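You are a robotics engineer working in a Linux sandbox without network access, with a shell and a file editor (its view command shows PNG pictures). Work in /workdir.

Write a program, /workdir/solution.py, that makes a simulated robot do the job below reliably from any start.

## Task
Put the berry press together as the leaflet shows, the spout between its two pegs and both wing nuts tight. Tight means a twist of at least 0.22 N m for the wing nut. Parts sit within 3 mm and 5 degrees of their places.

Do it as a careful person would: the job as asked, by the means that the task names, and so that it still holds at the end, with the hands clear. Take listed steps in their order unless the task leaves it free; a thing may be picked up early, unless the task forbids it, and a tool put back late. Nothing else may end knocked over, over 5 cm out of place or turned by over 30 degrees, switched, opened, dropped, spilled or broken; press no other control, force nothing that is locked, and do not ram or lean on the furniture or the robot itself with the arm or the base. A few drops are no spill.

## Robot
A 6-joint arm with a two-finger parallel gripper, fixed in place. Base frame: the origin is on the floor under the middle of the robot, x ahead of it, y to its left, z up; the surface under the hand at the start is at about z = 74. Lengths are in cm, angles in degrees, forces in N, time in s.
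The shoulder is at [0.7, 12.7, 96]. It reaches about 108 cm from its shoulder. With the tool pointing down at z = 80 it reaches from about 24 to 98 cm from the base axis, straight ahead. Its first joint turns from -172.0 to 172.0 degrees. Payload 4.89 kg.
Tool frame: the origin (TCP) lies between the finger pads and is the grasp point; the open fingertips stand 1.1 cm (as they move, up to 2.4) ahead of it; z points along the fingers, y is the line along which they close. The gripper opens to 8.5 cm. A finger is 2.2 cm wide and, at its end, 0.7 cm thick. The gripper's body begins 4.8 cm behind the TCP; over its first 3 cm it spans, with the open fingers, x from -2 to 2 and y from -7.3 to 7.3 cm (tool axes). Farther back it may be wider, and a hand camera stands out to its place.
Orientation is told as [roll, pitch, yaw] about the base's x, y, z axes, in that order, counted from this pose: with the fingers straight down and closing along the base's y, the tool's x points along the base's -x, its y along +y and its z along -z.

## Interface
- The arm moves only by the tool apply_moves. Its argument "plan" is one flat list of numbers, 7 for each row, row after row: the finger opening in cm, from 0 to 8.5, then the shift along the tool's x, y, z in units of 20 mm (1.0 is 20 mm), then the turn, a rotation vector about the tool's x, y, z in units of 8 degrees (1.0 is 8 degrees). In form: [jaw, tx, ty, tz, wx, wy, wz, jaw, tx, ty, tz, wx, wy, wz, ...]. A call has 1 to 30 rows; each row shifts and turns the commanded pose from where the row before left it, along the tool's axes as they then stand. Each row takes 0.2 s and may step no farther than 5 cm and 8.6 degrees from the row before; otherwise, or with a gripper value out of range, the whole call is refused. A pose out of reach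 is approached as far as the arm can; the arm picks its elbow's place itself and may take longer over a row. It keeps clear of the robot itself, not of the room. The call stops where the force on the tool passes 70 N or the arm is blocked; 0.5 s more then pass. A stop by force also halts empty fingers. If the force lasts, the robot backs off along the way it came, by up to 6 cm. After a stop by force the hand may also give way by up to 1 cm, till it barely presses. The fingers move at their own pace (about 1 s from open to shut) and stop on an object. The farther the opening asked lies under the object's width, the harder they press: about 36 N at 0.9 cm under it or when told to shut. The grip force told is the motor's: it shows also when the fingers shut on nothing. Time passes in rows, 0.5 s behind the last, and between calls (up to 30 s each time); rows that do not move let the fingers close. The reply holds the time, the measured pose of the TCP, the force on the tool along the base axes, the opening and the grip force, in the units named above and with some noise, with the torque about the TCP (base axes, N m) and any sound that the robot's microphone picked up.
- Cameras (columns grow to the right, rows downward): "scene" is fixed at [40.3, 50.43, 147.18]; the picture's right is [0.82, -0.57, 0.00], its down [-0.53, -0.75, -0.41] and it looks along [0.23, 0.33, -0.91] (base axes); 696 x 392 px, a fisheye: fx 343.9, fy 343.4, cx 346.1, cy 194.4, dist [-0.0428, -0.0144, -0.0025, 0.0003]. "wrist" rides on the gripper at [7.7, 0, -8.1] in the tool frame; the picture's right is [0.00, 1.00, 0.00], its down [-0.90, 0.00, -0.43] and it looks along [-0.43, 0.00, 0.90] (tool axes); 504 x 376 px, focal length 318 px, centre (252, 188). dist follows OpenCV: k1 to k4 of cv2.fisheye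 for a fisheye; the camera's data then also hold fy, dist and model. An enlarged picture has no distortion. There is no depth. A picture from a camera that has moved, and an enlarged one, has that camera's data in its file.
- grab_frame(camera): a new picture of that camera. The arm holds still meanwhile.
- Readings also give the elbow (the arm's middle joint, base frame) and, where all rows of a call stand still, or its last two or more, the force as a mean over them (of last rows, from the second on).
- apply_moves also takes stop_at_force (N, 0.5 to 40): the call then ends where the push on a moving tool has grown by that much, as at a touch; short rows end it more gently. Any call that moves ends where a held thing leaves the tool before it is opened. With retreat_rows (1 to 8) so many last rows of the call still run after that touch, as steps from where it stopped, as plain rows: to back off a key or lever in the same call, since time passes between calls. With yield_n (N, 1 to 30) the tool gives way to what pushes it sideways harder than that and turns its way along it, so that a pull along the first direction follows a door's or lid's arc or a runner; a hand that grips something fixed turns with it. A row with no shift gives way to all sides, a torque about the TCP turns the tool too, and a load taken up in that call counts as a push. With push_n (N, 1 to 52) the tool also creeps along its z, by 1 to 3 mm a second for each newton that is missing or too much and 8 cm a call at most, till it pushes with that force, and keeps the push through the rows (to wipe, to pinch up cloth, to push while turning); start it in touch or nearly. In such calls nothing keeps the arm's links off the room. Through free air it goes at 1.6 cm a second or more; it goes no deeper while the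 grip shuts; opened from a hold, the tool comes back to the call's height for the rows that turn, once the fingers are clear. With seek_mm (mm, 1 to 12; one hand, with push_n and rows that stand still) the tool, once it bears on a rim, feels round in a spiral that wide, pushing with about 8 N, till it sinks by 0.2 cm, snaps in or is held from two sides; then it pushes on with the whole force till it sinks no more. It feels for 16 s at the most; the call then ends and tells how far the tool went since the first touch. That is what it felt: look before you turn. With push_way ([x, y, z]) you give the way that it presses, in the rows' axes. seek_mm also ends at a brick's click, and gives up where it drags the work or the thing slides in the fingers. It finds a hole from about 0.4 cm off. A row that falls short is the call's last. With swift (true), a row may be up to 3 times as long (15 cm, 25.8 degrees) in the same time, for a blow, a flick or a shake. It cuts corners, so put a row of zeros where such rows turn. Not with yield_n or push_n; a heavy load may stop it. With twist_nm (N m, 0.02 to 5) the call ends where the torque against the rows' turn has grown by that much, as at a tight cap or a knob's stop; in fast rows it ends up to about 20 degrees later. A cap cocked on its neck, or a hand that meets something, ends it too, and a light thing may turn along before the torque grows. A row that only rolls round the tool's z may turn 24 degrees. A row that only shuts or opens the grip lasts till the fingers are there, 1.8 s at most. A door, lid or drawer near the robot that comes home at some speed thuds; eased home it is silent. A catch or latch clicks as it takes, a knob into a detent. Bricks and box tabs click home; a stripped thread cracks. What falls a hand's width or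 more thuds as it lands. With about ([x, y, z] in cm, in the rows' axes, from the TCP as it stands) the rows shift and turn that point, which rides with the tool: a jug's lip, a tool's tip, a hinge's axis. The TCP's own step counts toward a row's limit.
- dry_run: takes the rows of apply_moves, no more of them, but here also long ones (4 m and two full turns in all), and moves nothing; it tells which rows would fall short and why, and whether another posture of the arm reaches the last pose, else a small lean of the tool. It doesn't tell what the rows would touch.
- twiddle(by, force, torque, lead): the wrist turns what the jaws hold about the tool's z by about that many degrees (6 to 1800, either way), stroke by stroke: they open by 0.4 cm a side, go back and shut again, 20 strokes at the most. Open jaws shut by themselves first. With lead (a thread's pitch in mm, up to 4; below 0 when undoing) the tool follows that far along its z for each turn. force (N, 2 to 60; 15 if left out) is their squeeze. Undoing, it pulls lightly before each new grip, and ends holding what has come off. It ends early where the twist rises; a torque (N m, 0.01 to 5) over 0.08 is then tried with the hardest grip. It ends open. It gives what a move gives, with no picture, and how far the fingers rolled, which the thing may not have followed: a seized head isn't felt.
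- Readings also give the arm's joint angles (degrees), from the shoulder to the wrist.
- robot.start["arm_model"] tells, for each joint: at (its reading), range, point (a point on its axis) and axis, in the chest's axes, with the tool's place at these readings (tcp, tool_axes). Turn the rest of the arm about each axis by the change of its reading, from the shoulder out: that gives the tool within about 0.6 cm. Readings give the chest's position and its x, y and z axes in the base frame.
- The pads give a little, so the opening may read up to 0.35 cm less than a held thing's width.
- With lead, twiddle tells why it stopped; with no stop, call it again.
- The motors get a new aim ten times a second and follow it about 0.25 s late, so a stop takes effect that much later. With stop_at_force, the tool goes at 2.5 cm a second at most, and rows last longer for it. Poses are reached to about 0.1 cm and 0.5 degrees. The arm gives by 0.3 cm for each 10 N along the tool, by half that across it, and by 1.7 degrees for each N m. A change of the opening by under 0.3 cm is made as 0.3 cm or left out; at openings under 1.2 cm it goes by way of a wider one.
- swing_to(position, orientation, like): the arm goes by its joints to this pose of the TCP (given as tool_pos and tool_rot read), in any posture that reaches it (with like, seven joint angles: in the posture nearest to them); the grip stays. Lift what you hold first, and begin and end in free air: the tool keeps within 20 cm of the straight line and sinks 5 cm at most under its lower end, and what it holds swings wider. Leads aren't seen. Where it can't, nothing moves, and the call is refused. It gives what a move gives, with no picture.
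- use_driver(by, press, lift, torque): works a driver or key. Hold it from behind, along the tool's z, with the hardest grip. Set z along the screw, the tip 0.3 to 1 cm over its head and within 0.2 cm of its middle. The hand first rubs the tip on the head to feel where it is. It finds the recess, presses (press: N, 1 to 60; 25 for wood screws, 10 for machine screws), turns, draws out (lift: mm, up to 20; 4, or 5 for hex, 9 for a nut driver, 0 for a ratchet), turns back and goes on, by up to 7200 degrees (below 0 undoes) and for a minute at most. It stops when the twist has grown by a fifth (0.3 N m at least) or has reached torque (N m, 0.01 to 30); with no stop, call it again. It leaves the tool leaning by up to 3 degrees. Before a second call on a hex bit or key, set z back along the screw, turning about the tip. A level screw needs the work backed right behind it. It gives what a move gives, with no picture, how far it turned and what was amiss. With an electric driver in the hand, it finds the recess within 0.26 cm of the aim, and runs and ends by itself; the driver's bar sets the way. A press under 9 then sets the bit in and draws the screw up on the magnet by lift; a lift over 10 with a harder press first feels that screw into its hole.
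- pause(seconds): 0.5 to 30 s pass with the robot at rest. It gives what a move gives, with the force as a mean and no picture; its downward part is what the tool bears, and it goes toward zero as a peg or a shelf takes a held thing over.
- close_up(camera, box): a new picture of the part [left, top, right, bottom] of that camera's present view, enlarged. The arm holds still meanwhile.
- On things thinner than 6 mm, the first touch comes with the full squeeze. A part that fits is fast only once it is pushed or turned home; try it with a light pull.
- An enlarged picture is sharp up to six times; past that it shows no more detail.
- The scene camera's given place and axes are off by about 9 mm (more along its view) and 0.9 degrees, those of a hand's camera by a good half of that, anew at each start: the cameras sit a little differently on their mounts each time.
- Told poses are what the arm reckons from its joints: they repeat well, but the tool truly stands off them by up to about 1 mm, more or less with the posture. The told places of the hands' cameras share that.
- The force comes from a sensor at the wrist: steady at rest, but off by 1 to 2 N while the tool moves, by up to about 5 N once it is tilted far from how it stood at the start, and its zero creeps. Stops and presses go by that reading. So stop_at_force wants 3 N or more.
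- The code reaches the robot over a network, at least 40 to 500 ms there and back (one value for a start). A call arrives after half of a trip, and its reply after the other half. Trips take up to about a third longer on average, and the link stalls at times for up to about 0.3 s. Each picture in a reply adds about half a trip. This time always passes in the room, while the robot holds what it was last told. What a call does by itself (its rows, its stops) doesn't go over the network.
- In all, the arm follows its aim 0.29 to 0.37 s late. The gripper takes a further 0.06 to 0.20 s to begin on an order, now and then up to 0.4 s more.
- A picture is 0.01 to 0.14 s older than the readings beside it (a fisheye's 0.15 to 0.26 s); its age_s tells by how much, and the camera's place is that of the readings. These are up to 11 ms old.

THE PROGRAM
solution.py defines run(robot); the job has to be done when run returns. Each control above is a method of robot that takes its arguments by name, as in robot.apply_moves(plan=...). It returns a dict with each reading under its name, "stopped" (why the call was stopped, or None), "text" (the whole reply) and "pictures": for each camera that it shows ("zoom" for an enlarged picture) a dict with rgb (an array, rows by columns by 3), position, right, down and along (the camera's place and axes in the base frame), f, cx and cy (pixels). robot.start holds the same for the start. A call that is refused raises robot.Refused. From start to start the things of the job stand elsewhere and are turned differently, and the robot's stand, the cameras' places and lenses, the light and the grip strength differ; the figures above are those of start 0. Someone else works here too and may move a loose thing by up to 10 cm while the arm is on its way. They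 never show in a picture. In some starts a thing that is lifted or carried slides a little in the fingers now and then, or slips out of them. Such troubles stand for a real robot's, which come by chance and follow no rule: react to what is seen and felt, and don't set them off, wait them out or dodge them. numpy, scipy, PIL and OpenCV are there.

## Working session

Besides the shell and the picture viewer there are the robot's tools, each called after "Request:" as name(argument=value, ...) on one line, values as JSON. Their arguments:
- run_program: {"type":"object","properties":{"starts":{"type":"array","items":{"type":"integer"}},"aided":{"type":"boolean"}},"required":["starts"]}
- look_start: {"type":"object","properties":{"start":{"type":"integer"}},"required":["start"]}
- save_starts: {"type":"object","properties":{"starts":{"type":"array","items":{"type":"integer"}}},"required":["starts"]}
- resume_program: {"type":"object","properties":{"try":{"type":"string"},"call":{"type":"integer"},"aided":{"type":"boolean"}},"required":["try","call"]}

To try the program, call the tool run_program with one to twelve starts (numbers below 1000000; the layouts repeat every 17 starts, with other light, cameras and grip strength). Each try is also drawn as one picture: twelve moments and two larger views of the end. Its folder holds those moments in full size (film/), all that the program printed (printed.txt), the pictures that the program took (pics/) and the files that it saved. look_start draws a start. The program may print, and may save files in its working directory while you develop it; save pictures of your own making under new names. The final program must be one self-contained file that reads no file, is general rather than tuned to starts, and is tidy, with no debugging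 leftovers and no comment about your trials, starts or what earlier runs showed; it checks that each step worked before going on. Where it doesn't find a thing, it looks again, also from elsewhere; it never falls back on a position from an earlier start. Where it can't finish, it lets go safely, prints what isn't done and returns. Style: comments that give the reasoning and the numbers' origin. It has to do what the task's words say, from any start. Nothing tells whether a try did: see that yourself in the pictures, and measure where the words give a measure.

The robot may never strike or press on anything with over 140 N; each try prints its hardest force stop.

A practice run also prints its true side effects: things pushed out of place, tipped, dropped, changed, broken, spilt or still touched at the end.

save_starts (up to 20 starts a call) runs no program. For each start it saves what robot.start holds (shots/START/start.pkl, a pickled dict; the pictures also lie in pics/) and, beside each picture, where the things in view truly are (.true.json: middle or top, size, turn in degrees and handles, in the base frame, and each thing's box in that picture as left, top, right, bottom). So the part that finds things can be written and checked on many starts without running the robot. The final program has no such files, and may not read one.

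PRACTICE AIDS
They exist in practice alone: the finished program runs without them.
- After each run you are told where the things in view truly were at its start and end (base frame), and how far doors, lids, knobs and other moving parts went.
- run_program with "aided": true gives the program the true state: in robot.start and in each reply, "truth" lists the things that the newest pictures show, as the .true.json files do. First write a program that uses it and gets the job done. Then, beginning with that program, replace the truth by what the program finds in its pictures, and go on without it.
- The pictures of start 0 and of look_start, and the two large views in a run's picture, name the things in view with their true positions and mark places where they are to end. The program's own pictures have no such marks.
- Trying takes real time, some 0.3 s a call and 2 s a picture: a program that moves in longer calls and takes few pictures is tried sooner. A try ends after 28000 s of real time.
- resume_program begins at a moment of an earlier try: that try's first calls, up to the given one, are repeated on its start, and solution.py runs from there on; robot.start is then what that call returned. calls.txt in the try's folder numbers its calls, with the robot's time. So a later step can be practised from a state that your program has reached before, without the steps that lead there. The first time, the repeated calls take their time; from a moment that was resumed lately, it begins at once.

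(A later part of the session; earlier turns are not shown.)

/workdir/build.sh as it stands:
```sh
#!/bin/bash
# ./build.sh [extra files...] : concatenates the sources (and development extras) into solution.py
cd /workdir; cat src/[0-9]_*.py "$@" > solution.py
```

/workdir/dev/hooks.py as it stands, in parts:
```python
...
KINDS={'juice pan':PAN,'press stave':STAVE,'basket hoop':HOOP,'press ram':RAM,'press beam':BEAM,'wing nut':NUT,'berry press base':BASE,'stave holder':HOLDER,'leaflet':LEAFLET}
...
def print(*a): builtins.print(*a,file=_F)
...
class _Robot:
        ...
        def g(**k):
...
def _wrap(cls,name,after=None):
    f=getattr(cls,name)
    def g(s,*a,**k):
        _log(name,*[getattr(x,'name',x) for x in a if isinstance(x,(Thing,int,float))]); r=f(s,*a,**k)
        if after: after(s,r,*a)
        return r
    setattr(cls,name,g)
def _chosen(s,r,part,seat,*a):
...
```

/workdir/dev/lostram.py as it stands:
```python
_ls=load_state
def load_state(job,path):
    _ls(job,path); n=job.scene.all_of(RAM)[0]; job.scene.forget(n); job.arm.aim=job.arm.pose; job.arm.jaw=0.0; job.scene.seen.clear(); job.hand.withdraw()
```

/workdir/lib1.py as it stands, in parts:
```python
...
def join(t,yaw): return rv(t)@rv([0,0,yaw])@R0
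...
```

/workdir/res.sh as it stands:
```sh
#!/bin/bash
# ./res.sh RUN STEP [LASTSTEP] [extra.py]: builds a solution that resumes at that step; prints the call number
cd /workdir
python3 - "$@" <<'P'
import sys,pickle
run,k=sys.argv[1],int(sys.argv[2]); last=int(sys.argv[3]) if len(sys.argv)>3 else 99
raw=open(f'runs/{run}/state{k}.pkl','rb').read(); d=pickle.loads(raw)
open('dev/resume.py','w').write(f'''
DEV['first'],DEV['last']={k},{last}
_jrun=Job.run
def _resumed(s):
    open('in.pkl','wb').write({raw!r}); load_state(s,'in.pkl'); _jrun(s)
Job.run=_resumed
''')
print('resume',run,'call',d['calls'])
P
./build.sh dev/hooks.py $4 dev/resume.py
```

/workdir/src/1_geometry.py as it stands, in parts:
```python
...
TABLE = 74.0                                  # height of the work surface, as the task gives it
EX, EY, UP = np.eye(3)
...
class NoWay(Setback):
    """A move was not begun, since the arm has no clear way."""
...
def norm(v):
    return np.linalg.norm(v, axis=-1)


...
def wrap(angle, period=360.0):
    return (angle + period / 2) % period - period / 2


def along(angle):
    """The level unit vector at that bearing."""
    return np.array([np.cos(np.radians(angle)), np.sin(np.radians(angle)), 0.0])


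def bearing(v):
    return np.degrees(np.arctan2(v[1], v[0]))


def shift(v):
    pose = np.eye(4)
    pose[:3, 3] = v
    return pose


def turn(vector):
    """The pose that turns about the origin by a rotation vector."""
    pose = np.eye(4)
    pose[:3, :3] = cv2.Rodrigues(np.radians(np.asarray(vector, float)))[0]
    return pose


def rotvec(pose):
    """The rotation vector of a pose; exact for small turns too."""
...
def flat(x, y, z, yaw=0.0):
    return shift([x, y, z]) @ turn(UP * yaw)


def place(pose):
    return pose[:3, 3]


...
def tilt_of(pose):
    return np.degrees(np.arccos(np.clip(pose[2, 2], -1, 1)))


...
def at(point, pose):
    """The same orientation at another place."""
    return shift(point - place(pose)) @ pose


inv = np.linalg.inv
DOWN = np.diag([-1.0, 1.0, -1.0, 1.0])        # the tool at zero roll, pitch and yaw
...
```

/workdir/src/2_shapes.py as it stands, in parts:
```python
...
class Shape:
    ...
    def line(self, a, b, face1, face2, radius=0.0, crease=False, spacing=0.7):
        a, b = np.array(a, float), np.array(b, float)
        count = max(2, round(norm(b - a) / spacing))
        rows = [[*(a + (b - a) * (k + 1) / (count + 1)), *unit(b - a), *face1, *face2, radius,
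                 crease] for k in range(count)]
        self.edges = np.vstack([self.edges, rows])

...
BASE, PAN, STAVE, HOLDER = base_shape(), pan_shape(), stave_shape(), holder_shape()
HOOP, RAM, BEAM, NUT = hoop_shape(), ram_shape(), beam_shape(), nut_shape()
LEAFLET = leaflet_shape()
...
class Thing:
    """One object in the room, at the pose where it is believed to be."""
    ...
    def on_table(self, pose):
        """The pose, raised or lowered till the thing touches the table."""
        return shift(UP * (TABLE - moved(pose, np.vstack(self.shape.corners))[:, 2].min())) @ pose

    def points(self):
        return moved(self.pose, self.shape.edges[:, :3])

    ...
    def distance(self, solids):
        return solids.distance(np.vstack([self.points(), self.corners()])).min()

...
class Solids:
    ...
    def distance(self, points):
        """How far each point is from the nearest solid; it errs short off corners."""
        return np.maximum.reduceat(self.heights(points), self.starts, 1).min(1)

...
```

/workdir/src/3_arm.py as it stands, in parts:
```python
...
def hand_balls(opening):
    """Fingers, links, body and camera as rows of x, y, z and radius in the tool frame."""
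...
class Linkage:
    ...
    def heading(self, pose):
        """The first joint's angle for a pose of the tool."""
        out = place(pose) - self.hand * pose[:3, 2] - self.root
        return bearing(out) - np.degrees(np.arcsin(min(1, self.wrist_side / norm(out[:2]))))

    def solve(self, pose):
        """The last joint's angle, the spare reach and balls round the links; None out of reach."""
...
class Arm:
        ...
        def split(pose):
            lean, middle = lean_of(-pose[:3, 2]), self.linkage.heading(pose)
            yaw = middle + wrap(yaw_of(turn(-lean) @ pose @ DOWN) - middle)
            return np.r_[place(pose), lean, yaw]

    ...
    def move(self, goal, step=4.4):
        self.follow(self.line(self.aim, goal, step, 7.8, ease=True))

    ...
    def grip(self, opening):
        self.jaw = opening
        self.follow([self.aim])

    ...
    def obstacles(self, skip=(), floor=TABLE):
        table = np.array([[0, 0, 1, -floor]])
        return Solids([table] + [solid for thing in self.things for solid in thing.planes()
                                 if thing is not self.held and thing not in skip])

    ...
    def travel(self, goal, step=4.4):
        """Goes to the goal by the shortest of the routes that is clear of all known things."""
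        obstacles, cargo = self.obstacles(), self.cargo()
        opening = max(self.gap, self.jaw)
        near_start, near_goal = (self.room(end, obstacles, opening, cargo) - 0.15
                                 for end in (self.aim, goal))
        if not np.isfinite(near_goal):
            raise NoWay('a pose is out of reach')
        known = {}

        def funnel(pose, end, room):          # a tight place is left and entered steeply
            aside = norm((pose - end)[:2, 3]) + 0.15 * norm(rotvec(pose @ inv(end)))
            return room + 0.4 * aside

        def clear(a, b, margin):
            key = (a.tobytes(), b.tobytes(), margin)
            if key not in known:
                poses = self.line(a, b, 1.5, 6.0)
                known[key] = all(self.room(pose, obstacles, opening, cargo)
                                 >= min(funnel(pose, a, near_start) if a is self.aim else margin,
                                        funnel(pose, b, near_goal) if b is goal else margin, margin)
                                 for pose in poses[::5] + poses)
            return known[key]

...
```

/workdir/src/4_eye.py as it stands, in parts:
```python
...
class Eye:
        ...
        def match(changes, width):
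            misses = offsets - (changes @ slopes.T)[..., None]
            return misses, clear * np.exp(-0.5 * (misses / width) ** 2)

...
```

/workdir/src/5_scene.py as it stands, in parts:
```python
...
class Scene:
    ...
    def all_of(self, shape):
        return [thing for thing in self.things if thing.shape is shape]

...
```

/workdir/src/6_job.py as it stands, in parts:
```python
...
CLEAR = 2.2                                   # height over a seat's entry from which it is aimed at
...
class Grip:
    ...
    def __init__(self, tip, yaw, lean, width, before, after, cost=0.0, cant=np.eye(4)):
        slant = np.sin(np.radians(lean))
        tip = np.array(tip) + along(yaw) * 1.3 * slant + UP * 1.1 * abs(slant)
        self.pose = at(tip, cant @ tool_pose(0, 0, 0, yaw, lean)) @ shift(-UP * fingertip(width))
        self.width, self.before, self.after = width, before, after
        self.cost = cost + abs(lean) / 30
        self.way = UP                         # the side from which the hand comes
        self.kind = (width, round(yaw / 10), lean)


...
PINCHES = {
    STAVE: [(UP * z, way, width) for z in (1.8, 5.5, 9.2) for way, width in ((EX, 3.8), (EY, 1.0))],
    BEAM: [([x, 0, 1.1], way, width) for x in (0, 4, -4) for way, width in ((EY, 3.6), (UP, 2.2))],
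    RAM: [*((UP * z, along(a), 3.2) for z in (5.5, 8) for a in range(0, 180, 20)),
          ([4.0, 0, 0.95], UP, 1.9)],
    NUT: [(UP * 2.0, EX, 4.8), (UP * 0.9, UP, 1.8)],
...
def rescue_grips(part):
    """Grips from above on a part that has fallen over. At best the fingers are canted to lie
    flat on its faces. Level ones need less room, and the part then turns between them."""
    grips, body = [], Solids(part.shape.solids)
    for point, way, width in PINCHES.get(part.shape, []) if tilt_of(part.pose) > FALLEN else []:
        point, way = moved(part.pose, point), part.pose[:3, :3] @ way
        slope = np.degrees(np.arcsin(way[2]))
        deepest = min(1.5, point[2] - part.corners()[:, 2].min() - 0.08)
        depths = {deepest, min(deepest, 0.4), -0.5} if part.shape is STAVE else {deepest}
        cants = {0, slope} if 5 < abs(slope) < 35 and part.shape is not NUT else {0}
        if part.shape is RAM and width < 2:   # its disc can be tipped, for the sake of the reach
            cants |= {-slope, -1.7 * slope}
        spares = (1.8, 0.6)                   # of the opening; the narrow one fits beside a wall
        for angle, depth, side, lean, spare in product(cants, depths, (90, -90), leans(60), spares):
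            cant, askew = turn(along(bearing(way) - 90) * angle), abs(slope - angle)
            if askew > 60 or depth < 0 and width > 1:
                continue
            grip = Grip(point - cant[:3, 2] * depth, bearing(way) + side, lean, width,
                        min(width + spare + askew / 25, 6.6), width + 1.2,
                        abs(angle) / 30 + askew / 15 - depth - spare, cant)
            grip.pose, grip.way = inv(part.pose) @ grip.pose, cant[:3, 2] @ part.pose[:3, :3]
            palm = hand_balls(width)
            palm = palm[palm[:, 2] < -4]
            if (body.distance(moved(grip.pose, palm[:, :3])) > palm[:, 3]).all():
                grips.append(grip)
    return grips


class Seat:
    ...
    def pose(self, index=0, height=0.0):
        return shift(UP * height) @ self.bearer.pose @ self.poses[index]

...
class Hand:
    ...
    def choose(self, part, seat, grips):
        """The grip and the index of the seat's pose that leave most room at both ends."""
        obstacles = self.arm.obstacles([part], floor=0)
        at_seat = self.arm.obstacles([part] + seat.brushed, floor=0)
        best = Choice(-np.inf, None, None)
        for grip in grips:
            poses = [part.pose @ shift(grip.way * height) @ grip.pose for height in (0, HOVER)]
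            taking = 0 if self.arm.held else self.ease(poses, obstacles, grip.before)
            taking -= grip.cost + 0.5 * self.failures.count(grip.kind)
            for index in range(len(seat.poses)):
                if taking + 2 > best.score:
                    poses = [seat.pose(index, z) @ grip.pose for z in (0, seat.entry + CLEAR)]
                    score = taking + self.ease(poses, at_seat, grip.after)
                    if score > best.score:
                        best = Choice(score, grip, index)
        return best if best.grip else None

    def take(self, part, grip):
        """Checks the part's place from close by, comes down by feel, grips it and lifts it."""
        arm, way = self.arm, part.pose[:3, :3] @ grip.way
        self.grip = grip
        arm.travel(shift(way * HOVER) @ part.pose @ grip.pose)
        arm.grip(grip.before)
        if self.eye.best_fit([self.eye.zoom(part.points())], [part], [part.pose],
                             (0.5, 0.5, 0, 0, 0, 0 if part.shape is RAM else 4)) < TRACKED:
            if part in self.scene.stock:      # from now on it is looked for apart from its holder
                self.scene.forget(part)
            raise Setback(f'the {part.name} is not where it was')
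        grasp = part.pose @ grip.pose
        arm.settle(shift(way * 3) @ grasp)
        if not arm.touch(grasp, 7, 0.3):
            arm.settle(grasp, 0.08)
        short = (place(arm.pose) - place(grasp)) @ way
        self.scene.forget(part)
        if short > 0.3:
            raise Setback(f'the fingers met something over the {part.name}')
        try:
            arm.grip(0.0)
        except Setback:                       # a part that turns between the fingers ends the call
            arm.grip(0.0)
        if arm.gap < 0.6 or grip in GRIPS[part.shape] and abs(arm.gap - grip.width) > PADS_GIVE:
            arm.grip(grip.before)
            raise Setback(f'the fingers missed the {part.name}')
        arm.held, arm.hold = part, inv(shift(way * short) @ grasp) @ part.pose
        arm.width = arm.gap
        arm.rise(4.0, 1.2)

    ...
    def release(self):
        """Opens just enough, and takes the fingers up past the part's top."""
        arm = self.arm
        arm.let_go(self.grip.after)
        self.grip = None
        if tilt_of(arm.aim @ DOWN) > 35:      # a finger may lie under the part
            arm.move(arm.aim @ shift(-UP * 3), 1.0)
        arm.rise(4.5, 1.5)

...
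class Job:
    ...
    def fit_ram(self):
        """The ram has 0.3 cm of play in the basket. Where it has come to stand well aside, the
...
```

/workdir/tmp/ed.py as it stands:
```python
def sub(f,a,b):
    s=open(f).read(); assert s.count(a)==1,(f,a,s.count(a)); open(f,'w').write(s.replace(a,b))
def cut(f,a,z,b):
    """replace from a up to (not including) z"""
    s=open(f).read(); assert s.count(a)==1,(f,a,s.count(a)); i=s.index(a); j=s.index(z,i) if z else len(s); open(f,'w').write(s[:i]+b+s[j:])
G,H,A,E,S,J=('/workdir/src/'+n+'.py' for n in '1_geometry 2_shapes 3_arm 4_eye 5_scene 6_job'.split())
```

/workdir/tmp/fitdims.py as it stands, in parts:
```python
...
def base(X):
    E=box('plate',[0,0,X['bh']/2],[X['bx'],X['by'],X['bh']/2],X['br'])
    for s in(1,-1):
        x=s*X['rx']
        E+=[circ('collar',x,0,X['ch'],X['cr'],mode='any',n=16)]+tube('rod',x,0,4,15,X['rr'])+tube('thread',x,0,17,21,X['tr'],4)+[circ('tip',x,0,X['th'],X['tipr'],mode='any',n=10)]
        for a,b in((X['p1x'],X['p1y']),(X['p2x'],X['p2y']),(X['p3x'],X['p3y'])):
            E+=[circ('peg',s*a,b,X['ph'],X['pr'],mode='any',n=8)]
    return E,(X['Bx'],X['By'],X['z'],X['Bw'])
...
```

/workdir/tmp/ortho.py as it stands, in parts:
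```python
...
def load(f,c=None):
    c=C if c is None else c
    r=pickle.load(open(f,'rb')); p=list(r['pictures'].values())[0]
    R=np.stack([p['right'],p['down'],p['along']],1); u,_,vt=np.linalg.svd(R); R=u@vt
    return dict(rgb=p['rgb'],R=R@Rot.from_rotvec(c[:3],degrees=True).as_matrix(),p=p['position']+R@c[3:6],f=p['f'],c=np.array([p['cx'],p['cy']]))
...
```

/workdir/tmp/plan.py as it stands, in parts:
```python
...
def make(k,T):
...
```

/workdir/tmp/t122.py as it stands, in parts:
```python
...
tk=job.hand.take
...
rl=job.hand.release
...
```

```bash
cd /workdir/tmp && sed -i "s/    setattr(cls,name,g)/    g.__name__=name; setattr(cls,name,g)/" ../dev/hooks.py && cat > e86.py <<'E'
from ed import *
sub(J,'''        self.way = UP                         # the side from which the hand comes
''','''        self.way = UP                         # the side from which the hand comes
        self.swing = np.eye(4)                # how the part turns as the fingers shut on it
''')
sub(J,'''        if part.shape is RAM and width < 2:   # its disc can be tipped, for the sake of the reach
            cants |= {-slope, -1.7 * slope}
''','''        if disc := part.shape is RAM and width < 2:     # canted the other way, they reach farther
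            cants |= {-slope, -1.7 * slope}
''')
sub(J,'''            palm = hand_balls(width)
''','''            if disc:
                swing = turn(along(bearing(way) - 90) * (angle - slope))
                grip.swing = inv(part.pose) @ at(point, swing) @ shift(-point) @ part.pose
            palm = hand_balls(width)
''')
sub(J,'''                    poses = [seat.pose(index, z) @ grip.pose for z in (0, seat.entry + CLEAR)]
''','''                    poses = [seat.pose(index, z) @ holding for z in (0, seat.entry + CLEAR)]
''')
sub(J,'''            for index in range(len(seat.poses)):
                if taking''','''            holding = inv(grip.swing) @ grip.pose
            for index in range(len(seat.poses)):
                if taking''')
sub(J,'''        arm.held, arm.hold = part, inv(shift(way * short) @ grasp) @ part.pose
        arm.width = arm.gap
''','''        arm.held, arm.hold = part, inv(shift(way * short) @ grasp) @ part.pose @ grip.swing
        arm.width = arm.gap if np.allclose(grip.swing, np.eye(4)) else min(arm.gap, grip.width)
''')
E
python3 e86.py; grep -n -A4 "^def at" ../src/1_geometry.py; python3 t122.py
cat > mc_ram.py <<'E'
from plan import *
import plan,io,contextlib
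from multiprocessing import Pool
runs=sorted(glob.glob('/workdir/runs/08[13]_start*/state12.pkl'))
def one(a):
    f,seed,disc=a; rg=np.random.default_rng(seed); dn=f[:-12]
    if not disc: PINCHES[RAM]=[p for p in PINCHES[RAM] if p[2]>2]
    d=pickle.load(open(f,'rb')); st=STARTS[dn]; T=pickle.load(open(dn+'/truth0.pkl','rb'))
    class F2(Fake):
        def __init__(s,k): s.start=st; s.P=None; s.gap=8.5; s.t=0; s.calls=0
    plan.Fake=F2
    job=make(0,T); sc=job.scene
    sc.things[:]=[Thing(n,KINDS[k],p) for n,k,p in d['things']]; TT=sc.things
    sc.press=[TT[i] for i in d['press']]; sc.stock=[]; sc.spots=d['spots']; sc.base,sc.holder=sc.all_of(BASE)+sc.all_of(HOLDER)
    ram=job.one(RAM); p0=place(ram.pose); ob=job.arm.obstacles([ram]+sc.all_of(LEAFLET),floor=0)
    while True:
        u=rg.uniform(0,1)**2; p=p0*(1-u)+place(sc.base.pose)*u+np.r_[rg.normal(0,9,2),0]
        ram.pose=ram.on_table(flat(*p,rg.uniform(0,360))@turn(EY*-107.5))
        if ob.distance(ram.points()).min()>0.05: break
    out=[]; tk=job.hand.take; p=place(ram.pose); head=f"{dn[-3:]} r{norm((p-job.arm.linkage.root)[:2]):.0f} stem{wrap(bearing(ram.pose[:3,2])-bearing(p)):.0f} gap{ob.distance(ram.points()).min():.1f}"
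    def take(part,g): out.append(f"{g.kind[0]}/{g.kind[2]}/{g.cost:.1f}"); return tk(part,g)
    job.hand.take=take; rl=job.hand.release
    def release():
        t=tilt_of(ram.pose); out.append(f">{t:.0f}"); rl()
        if 3<t<40: ram.pose=flat(*place(ram.pose)[:2],TABLE,0)
    job.hand.release=release
    try: job.fit_ram(); ok='ok'
    except Setback as e: ok='FAIL '+str(e)[:30]
    return head,ok,' '.join(out)
STARTS={f[:-12]:pickle.load(open(f[:-12]+'/log.pkl','rb'))['start'] for f in runs}
if __name__=='__main__':
    import os
    for disc in map(int,sys.argv[1]):
        with Pool(os.cpu_count(),maxtasksperchild=1) as P: R=P.map(one,[(f,i*100+k,disc) for i,f in enumerate(runs) for k in range(int(sys.argv[2]))],1)
        pickle.dump(R,open(f'mc{disc}.pkl','wb'))
        print('disc',disc,sum(r[1]=='ok' for r in R),'of',len(R))
        for r in R:
            if r[1]!='ok' or disc and '1.9' in r[2]: print('  ',*r)
E
nproc; timeout 570 python3 mc_ram.py 01 3
```

```text
101:def at(point, pose):
102-    """The same orientation at another place."""
103-    return shift(point - place(pose)) @ pose
104-
105-
[[ 0.13  0.9   0.41 38.84]
 [ 0.28 -0.43  0.86 93.52]
 [ 0.95  0.   -0.31 79.23]
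 [ 0.    0.    0.    1.  ]] [ 5.99  0.   96.01]
take (1.9, 15, 0) 0.91 [39.56 95.01 83.55] [ 0.22  0.45 -0.86]
release [42.62 82.28 76.44] 29.999999999999954 tool [ 0.86  0.07 -0.5 ]
take (3.2, 6, 15) 0.5 [42.48 82.05 84.95] [ 0.13  0.22 -0.97]
release [62.19 43.09 78.91] 0.20553659330769541 tool [ 0.25  0.07 -0.97]
1.8919260501861572
2multiprocessing.pool.RemoteTraceback: 
"""
Traceback (most recent call last):
  File "/workdir/tmp/mc_ram.py", line 12, in one
    job=make(0,T); sc=job.scene
  File "/workdir/tmp/plan.py", line 39, in make
    sc.base,sc.holder=sc.all_of(BASE)+sc.all_of(HOLDER); sc.press=[sc.base]; sc.stock=sc.all_of(STAVE); sc.seen=[sc.base]
    ^^^^^^^^^^^^^^^^^
ValueError: not enough values to unpack (expected 2, got 1)
"""

The above exception was the direct cause of the following exception:

Traceback (most recent call last):
  File "/workdir/tmp/mc_ram.py", line 34, in <module>
    with Pool(os.cpu_count(),maxtasksperchild=1) as P: R=P.map(one,[(f,i*100+k,disc) for i,f in enumerate(runs) for k in range(int(sys.argv[2]))],1)
                                                         ~~~~~^^^^^^^^^^^^^^^^^^^^^^^^^^^^^^^^^^^^^^^^^^^^^^^^^^^^^^^^^^^^^^^^^^^^^^^^^^^^^^^^^^^^^^
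ValueError: not enough values to unpack (expected 2, got 1)
```

```bash
cd /workdir/tmp && sed -i "s#T=pickle.load(open(dn+'/truth0.pkl','rb'))#T=pickle.load(open('/workdir/runs/083_start122/truth0.pkl','rb'))#" mc_ram.py && OMP_NUM_THREADS=1 OPENBLAS_NUM_THREADS=1 timeout 570 python3 mc_ram.py 01 3; cd ..; ./res.sh 083_start122 12 12 dev/lostram.py
```

```text
disc 0 65 of 72
   104 r97 stem-124 gap18.4 FAIL the arm stopped short (out of  3.2/15/-2.2 >0
   108 r64 stem-82 gap4.5 FAIL the arm stopped short (out of  3.2/15/-2.5 >0
   110 r85 stem-17 gap1.2 FAIL there is no clear way for the  3.2/0/-3.0
   114 r64 stem-123 gap0.4 FAIL the arm stopped short (out of  3.2/30/-1.4 >0
   114 r71 stem-50 gap2.1 FAIL the arm stopped short (out of  3.2/15/-2.5 >0
   117 r95 stem-26 gap24.7 FAIL there is no way to hold the ra 
   121 r80 stem-42 gap15.3 FAIL the arm stopped short (out of  3.2/15/-2.5 >0
disc 1 67 of 72
   104 r97 stem-124 gap18.4 FAIL the arm stopped short (out of  3.2/15/-2.2 >0
   105 r82 stem-101 gap2.3 ok 1.9/0/-2.7 >30 3.2/15/0.5 >0
   105 r78 stem2 gap4.6 ok 1.9/0/-2.1 >30 3.2/15/0.5 >0
   108 r64 stem-82 gap4.5 FAIL the arm stopped short (out of  3.2/15/-2.5 >0
   110 r85 stem-17 gap1.2 ok 1.9/0/-2.1 >30 3.2/0/0.0 >0
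   114 r64 stem-123 gap0.4 FAIL the arm stopped short (out of  3.2/30/-1.4 >0
   114 r71 stem-50 gap2.1 FAIL the arm stopped short (out of  3.2/15/-2.5 >0
   117 r95 stem-26 gap24.7 ok 1.9/45/-0.6 >30 3.2/0/0.0 >0
   121 r80 stem-42 gap15.3 FAIL the arm stopped short (out of  3.2/15/-2.5 >0
   125 r83 stem7 gap11.0 ok 1.9/0/-2.1 >30 3.2/0/0.0 >1
resume 083_start122 call 507
```

Request:
resume_program(try="083_start122", call=528, aided=true)

```text
start 122: the program ran to its end; ended at 1276 s after 125 calls; force stops 0; side effects: none; picture: runs/085_start122/film.png
truly, at the start (base frame, cm): juice pan middle [89.5, 33.6, 75.4], turned -20.0 degrees; press stave middle [33.9, 63.0, 80.3], turned 19.0 degrees; press stave middle [35.5, 58.2, 80.3], turned 19.0 degrees; press stave middle [37.1, 53.5, 80.3], turned 19.0 degrees; press stave middle [38.7, 48.7, 80.3], turned 19.0 degrees; press stave middle [40.3, 65.1, 80.3], turned 19.0 degrees; press stave middle [41.9, 60.4, 80.3], turned 19.0 degrees; press stave middle [43.5, 55.7, 80.3], turned 19.0 degrees; press stave middle [45.1, 50.9, 80.3], turned 19.0 degrees; basket hoop middle [52.4, 76.5, 75.1], turned 159.0 degrees; press ram middle [36.1, 88.3, 80.0], turned 48.0 degrees; press beam middle [73.1, 11.9, 75.1], turned 84.0 degrees; wing nut middle [95.9, 2.3, 75.2], turned 45.0 degrees; wing nut middle [102.1, 13.1, 75.2], turned 167.0 degrees
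truly, at the end (base frame, cm): juice pan middle [60.9, 41.8, 78.0], turned -44.0 degrees; press stave middle [58.2, 39.1, 82.5], turned 136.0 degrees; press stave middle [56.5, 43.0, 82.5], turned 91.0 degrees; press stave middle [67.9, 43.1, 82.5], turned -89.0 degrees; press stave middle [58.1, 47.1, 82.5], turned -134.0 degrees; press stave middle [62.2, 37.4, 82.5], turned 1.0 degrees; press stave middle [62.1, 48.8, 82.5], turned -179.0 degrees; press stave middle [66.2, 47.2, 82.5], turned -44.0 degrees; press stave middle [66.2, 39.1, 82.5], turned -135.0 degrees; basket hoop middle [62.2, 43.2, 87.2], turned 91.0 degrees; press ram middle [62.2, 43.1, 84.8], turned 174.0 degrees; press beam middle [73.1, 11.9, 75.1], turned 84.0 degrees; wing nut middle [95.9, 2.3, 75.2], turned 45.0 degrees; berry press base middle [62.2, 43.1, 84.8], turned -45.0 degrees; leaflet middle [91.3, 67.0, 87.3], turned -45.0 degrees; stave holder middle [39.5, 56.9, 75.4], turned -71.0 degrees
```

```bash
cd /workdir && grep -v -E " fit[0-9]+ |COLOUR|TRUE" runs/085_start122/dev.txt | cut -c1-160 | head -40; cd tmp; cat > e87.py <<'E'
s=open('mc_ram.py').read()
s=s.replace("ok='FAIL '+str(e)[:30]","P=job.arm.pose; ok='FAIL '+str(e)[:30]+f' side {P[:3,2]@np.cross(UP,along(job.arm.linkage.heading(P))):.3f} at {place(P)} z {P[:3,2]}'")
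open('mc_ram.py','w').write(s)
E
python3 e87.py; python3 - <<'E'
from mc_ram import *
R=pickle.load(open('mc1.pkl','rb')); A=[(f,i*100+k,1) for i,f in enumerate(runs) for k in range(3)]
for r,a in zip(R,A):
    if r[1]!='ok': print(a[1],*one(a))
E
```

```text
[508 1034s v0] ==== STEP 12 fit_ram
[508 1034s v0] locate base
[518 1051s v3] locate ram
[527 1068s v6] locate_fallen ram
[536 1086s v9]   fallen? True [38.8 93.4 79.2] err(0.04,-0.09,0.14 w0.0 t107.6/107)
[536 1086s v9] make_handy ram
[536 1086s v9] take ram
[544 1109s v10]   grip (1.9, -3, 0) cost 0.9 at [39.2 94.4 87. ]
[544 1109s v10] put 10
[544 1109s v10] aim_at 10
[548 1114s v12]   load [3.6, 0.8, -1.6] 23.5 1.88
[550 1116s v12]    > stopped in row 9: FORCE [38.71, 81.99, 79.66] [2.9, 0.0, -2.1] 0.03 1.84
[550 1119s v12]   SHORT ram -0.06
[553 1125s v12] locate ram
[563 1142s v15] locate_fallen ram
[572 1160s v18]   fallen? True [44.5 82.5 74. ] err(-0.02,0.00,0.00 w0.0 t0.0/0)
[572 1160s v18] take ram
[585 1184s v19]   grip (3.2, 24, 15) cost 0.5 at [44.5 82.3 88.9]
[585 1184s v19] put 2
[585 1184s v19] aim_at 2
[591 1200s v21]   load [-0.2, 0.3, -1.0] 23.7 3.15
[597 1213s v21]    > stopped in row 6: FORCE [62.38, 43.51, 89.78] [-0.4, 0.5, 1.3] -0.01 3.15
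[597 1215s v21]   SHORT ram -0.06
[599 1218s v21] inspect
[609 1235s v24]   placed? ram True [ 0.18  0.15 -0.07] 0.1
[619 1254s v24] inspect
[630 1274s v27]   placed? ram True [ 0.05  0.02 -0.07] 0.0
The press is together and both wing nuts are tight.
cpu 25s
102 104 r97 stem-124 gap18.4 FAIL the arm stopped short (out of  side -0.759 at [45.  54.  81.2] z [ 0.3 -1.   0. ] 3.2/15/-2.2 >0
500 108 r64 stem-82 gap4.5 FAIL the arm stopped short (out of  side -0.790 at [47.7 51.1 81.2] z [ 0.3 -0.9  0. ] 3.2/15/-2.5 >0
1200 114 r64 stem-123 gap0.4 FAIL the arm stopped short (out of  side -0.765 at [75.  13.5 79.6] z [-0.4 -0.9 -0.2] 3.2/30/-1.4 >0
1201 114 r71 stem-50 gap2.1 FAIL the arm stopped short (out of  side -0.868 at [73.9 13.9 81.2] z [-0.2 -1.   0. ] 3.2/15/-2.5 >0
1900 121 r80 stem-42 gap15.3 FAIL the arm stopped short (out of  side -0.805 at [44.5 53.8 81.2] z [ 0.4 -0.9  0. ] 3.2/15/-2.5 >0
```

```bash
cd /workdir/tmp && cat > e88.py <<'E'
from ed import *
sub(J,'''        if tilt_of(arm.aim @ DOWN) > 35:      # a finger may lie under the part
            arm.move(arm.aim @ shift(-UP * 3), 1.0)
''','''        back = arm.aim @ shift(-UP * 3)       # a finger that leans far may lie under the part
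        if tilt_of(arm.aim @ DOWN) > 35 and arm.linkage.solve(back):
            arm.move(back, 1.0)
''')
sub(A,'''        near_start, near_goal = (self.room(end, obstacles, opening, cargo) - 0.15
                                 for end in (self.aim, goal))
        if not np.isfinite(near_goal):
            raise NoWay('a pose is out of reach')
        known = {}

        def funnel(pose, end, room):          # a tight place is left and entered steeply
            aside = norm((pose - end)[:2, 3]) + 0.15 * norm(rotvec(pose @ inv(end)))
            return room + 0.4 * aside
''','''        if not np.isfinite(self.room(goal, obstacles, opening, cargo)):
            raise NoWay('a pose is out of reach')

        def room(pose):                       # bounded, so that a pose just beyond reach is left
            return max(self.room(pose, obstacles, opening, cargo), -8)

        near_start, near_goal, known = room(self.aim) - 0.15, room(goal) - 0.15, {}

        def funnel(pose, end, least):         # a tight place is left and entered steeply
            aside = norm((pose - end)[:2, 3]) + 0.15 * norm(rotvec(pose @ inv(end)))
            return least + 0.4 * aside
''')
sub(A,'''all(self.room(pose, obstacles, opening, cargo)
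''','''all(room(pose)
''')
E
echo
```

```text
(no output)
```

```bash
cd /workdir/tmp && cat > e88.py <<'E'
from ed import *
sub(J,'''        if tilt_of(arm.aim @ DOWN) > 35:      # a finger may lie under the part
            arm.move(arm.aim @ shift(-UP * 3), 1.0)
''','''        back = arm.aim @ shift(-UP * 3)       # a finger that leans far may lie under the part
        if tilt_of(arm.aim @ DOWN) > 35 and arm.linkage.solve(back):
            arm.move(back, 1.0)
''')
sub(A,'''            raise NoWay('a pose is out of reach')
        known = {}
''','''            raise NoWay('a pose is out of reach')
        known, excused = {}, 0
        if not np.isfinite(near_start):       # just past a limit, it needs some steps to get back
            near_start, excused = 0.0, 3
''')
sub(A,'''                poses = self.line(a, b, 1.5, 6.0)
''','''                poses = self.line(a, b, 1.5, 6.0)[excused if a is self.aim else 0:]
''')
E
python3 e88.py; cd ..; awk 'length>100' src/*.py; cd tmp; OMP_NUM_THREADS=1 OPENBLAS_NUM_THREADS=1 timeout 570 python3 mc_ram.py 1 8
```

```text
disc 1 188 of 192
   103 r89 stem-33 gap15.0 FAIL there is no way to hold the ra side 0.057 at [ 86.20627807 -20.69138923 106.17430307] z [ 0.28429712 -0.06823752 -0.95630476] 
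   104 r91 stem-48 gap16.5 ok 1.9/15/-1.6 >30 3.2/0/0.0 >0
   105 r82 stem-101 gap2.3 ok 1.9/0/-2.7 >30 3.2/15/0.5 >0
   105 r78 stem2 gap4.6 ok 1.9/0/-2.1 >30 3.2/15/0.5 >0
   105 r96 stem-154 gap5.5 ok 1.9/0/-2.7 >30 3.2/15/0.5 >0
   105 r88 stem-47 gap18.3 ok 3.2/-15/-1.9 >30 3.2/15/0.5 >0
   108 r85 stem24 gap8.2 FAIL there is no way to hold the ra side 0.011 at [ 79.79367294  42.38603822 107.57014474] z [ 0.07697035  0.0408863  -0.9961947 ] 
   108 r89 stem16 gap21.5 ok 1.9/-15/-1.6 >30 3.2/0/0.0 >0
   108 r95 stem-52 gap20.5 ok 1.9/30/-1.1 >30 3.2/0/0.0 >0
   109 r80 stem-65 gap5.3 ok 1.9/0/-2.7 >30 3.2/0/0.0 >0
   110 r85 stem-17 gap1.2 ok 1.9/0/-2.1 >30 3.2/0/0.0 >0
   111 r95 stem5 gap16.7 ok 1.9/0/-0.4 >30 3.2/0/0.0 >0
   113 r92 stem-7 gap15.2 FAIL there is no clear way for the  side -0.006 at [72.93911707 65.38376675 87.64236742] z [ 0.24597826  0.17297015 -0.95371695] 1.9/0/-0.4
   113 r88 stem-101 gap8.4 ok 1.9/0/-2.7 >30 3.2/0/0.0 >0
   113 r80 stem-6 gap4.2 ok 1.9/0/-2.1 >30 3.2/0/0.0 >0
   t46 r86 stem-29 gap14.8 ok 1.9/15/-1.6 >30 3.2/0/0.0 >0
   116 r89 stem-135 gap1.3 ok 1.9/0/-2.7 >30 3.2/0/0.0 >1
   116 r102 stem-30 gap18.5 ok 1.9/15/1.3 >30 3.2/0/0.0 >1
   117 r95 stem-26 gap24.7 ok 1.9/45/-0.6 >30 3.2/0/0.0 >0
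   119 r89 stem15 gap19.6 ok 1.9/-15/-1.6 >30 3.2/0/0.0 >0
   119 r93 stem-26 gap24.4 ok 1.9/30/-1.1 >30 3.2/0/0.0 >0
   121 r76 stem-60 gap2.1 ok 1.9/0/-2.7 >30 3.2/0/0.0 >0
   122 r89 stem4 gap9.4 ok 1.9/0/-0.4 >30 3.2/15/0.5 >0
   122 r109 stem-94 gap21.2 FAIL there is no way to hold the ra side 0.048 at [ 49.09835804  84.14107419 103.58818333] z [ 0.24434117  0.41873352 -0.87461971] 
   125 r83 stem7 gap11.0 ok 1.9/0/-2.1 >30 3.2/0/0.0 >1
```

```bash
cd /workdir && python3 - <<'E'
import glob,re,collections
C=collections.defaultdict(list); n=0
for f in sorted(glob.glob('runs/*/dev.txt')):
    L=open(f).read().split('\n'); n+= 'STEP 0' in ''.join(L[:3])
    for i,l in enumerate(L):
        m=re.match(r'Setback: the (.*) slipped',l)
        if m:
            a=[x for x in L[i:i+6] if 'AROUND' in x]
            if a:
                T=[t for t in eval(a[0].split('AROUND')[1]) if t[0]==m.group(1).split()[-1]]
                C[m.group(1)].append((f[5:8]+'/'+f[14:-8],max([t[-1] for t in T] or [0])))
print(n)
for k,v in C.items(): print(k,len(v),[t for _,t in v])
E
```

```text
76
ram 7 [0, 0, 0, 107, 109, 111, 107]
wing nut 9 [0, 90, 0, 90, 0, 90, 129, 90, 0]
pan 18 [0, 7, 0, 0, 0, 7, 0, 0, 0, 0, 12, 7, 0, 0, 0, 0, 0, 7]
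beam 6 [0, 0, 0, 0, 0, 0]
stave 19 [90, 0, 90, 77, 90, 90, 0, 90, 90, 93, 90, 0, 0, 0, 0, 0, 0, 0, 0]
hoop 4 [0, 0, 0, 0]
```

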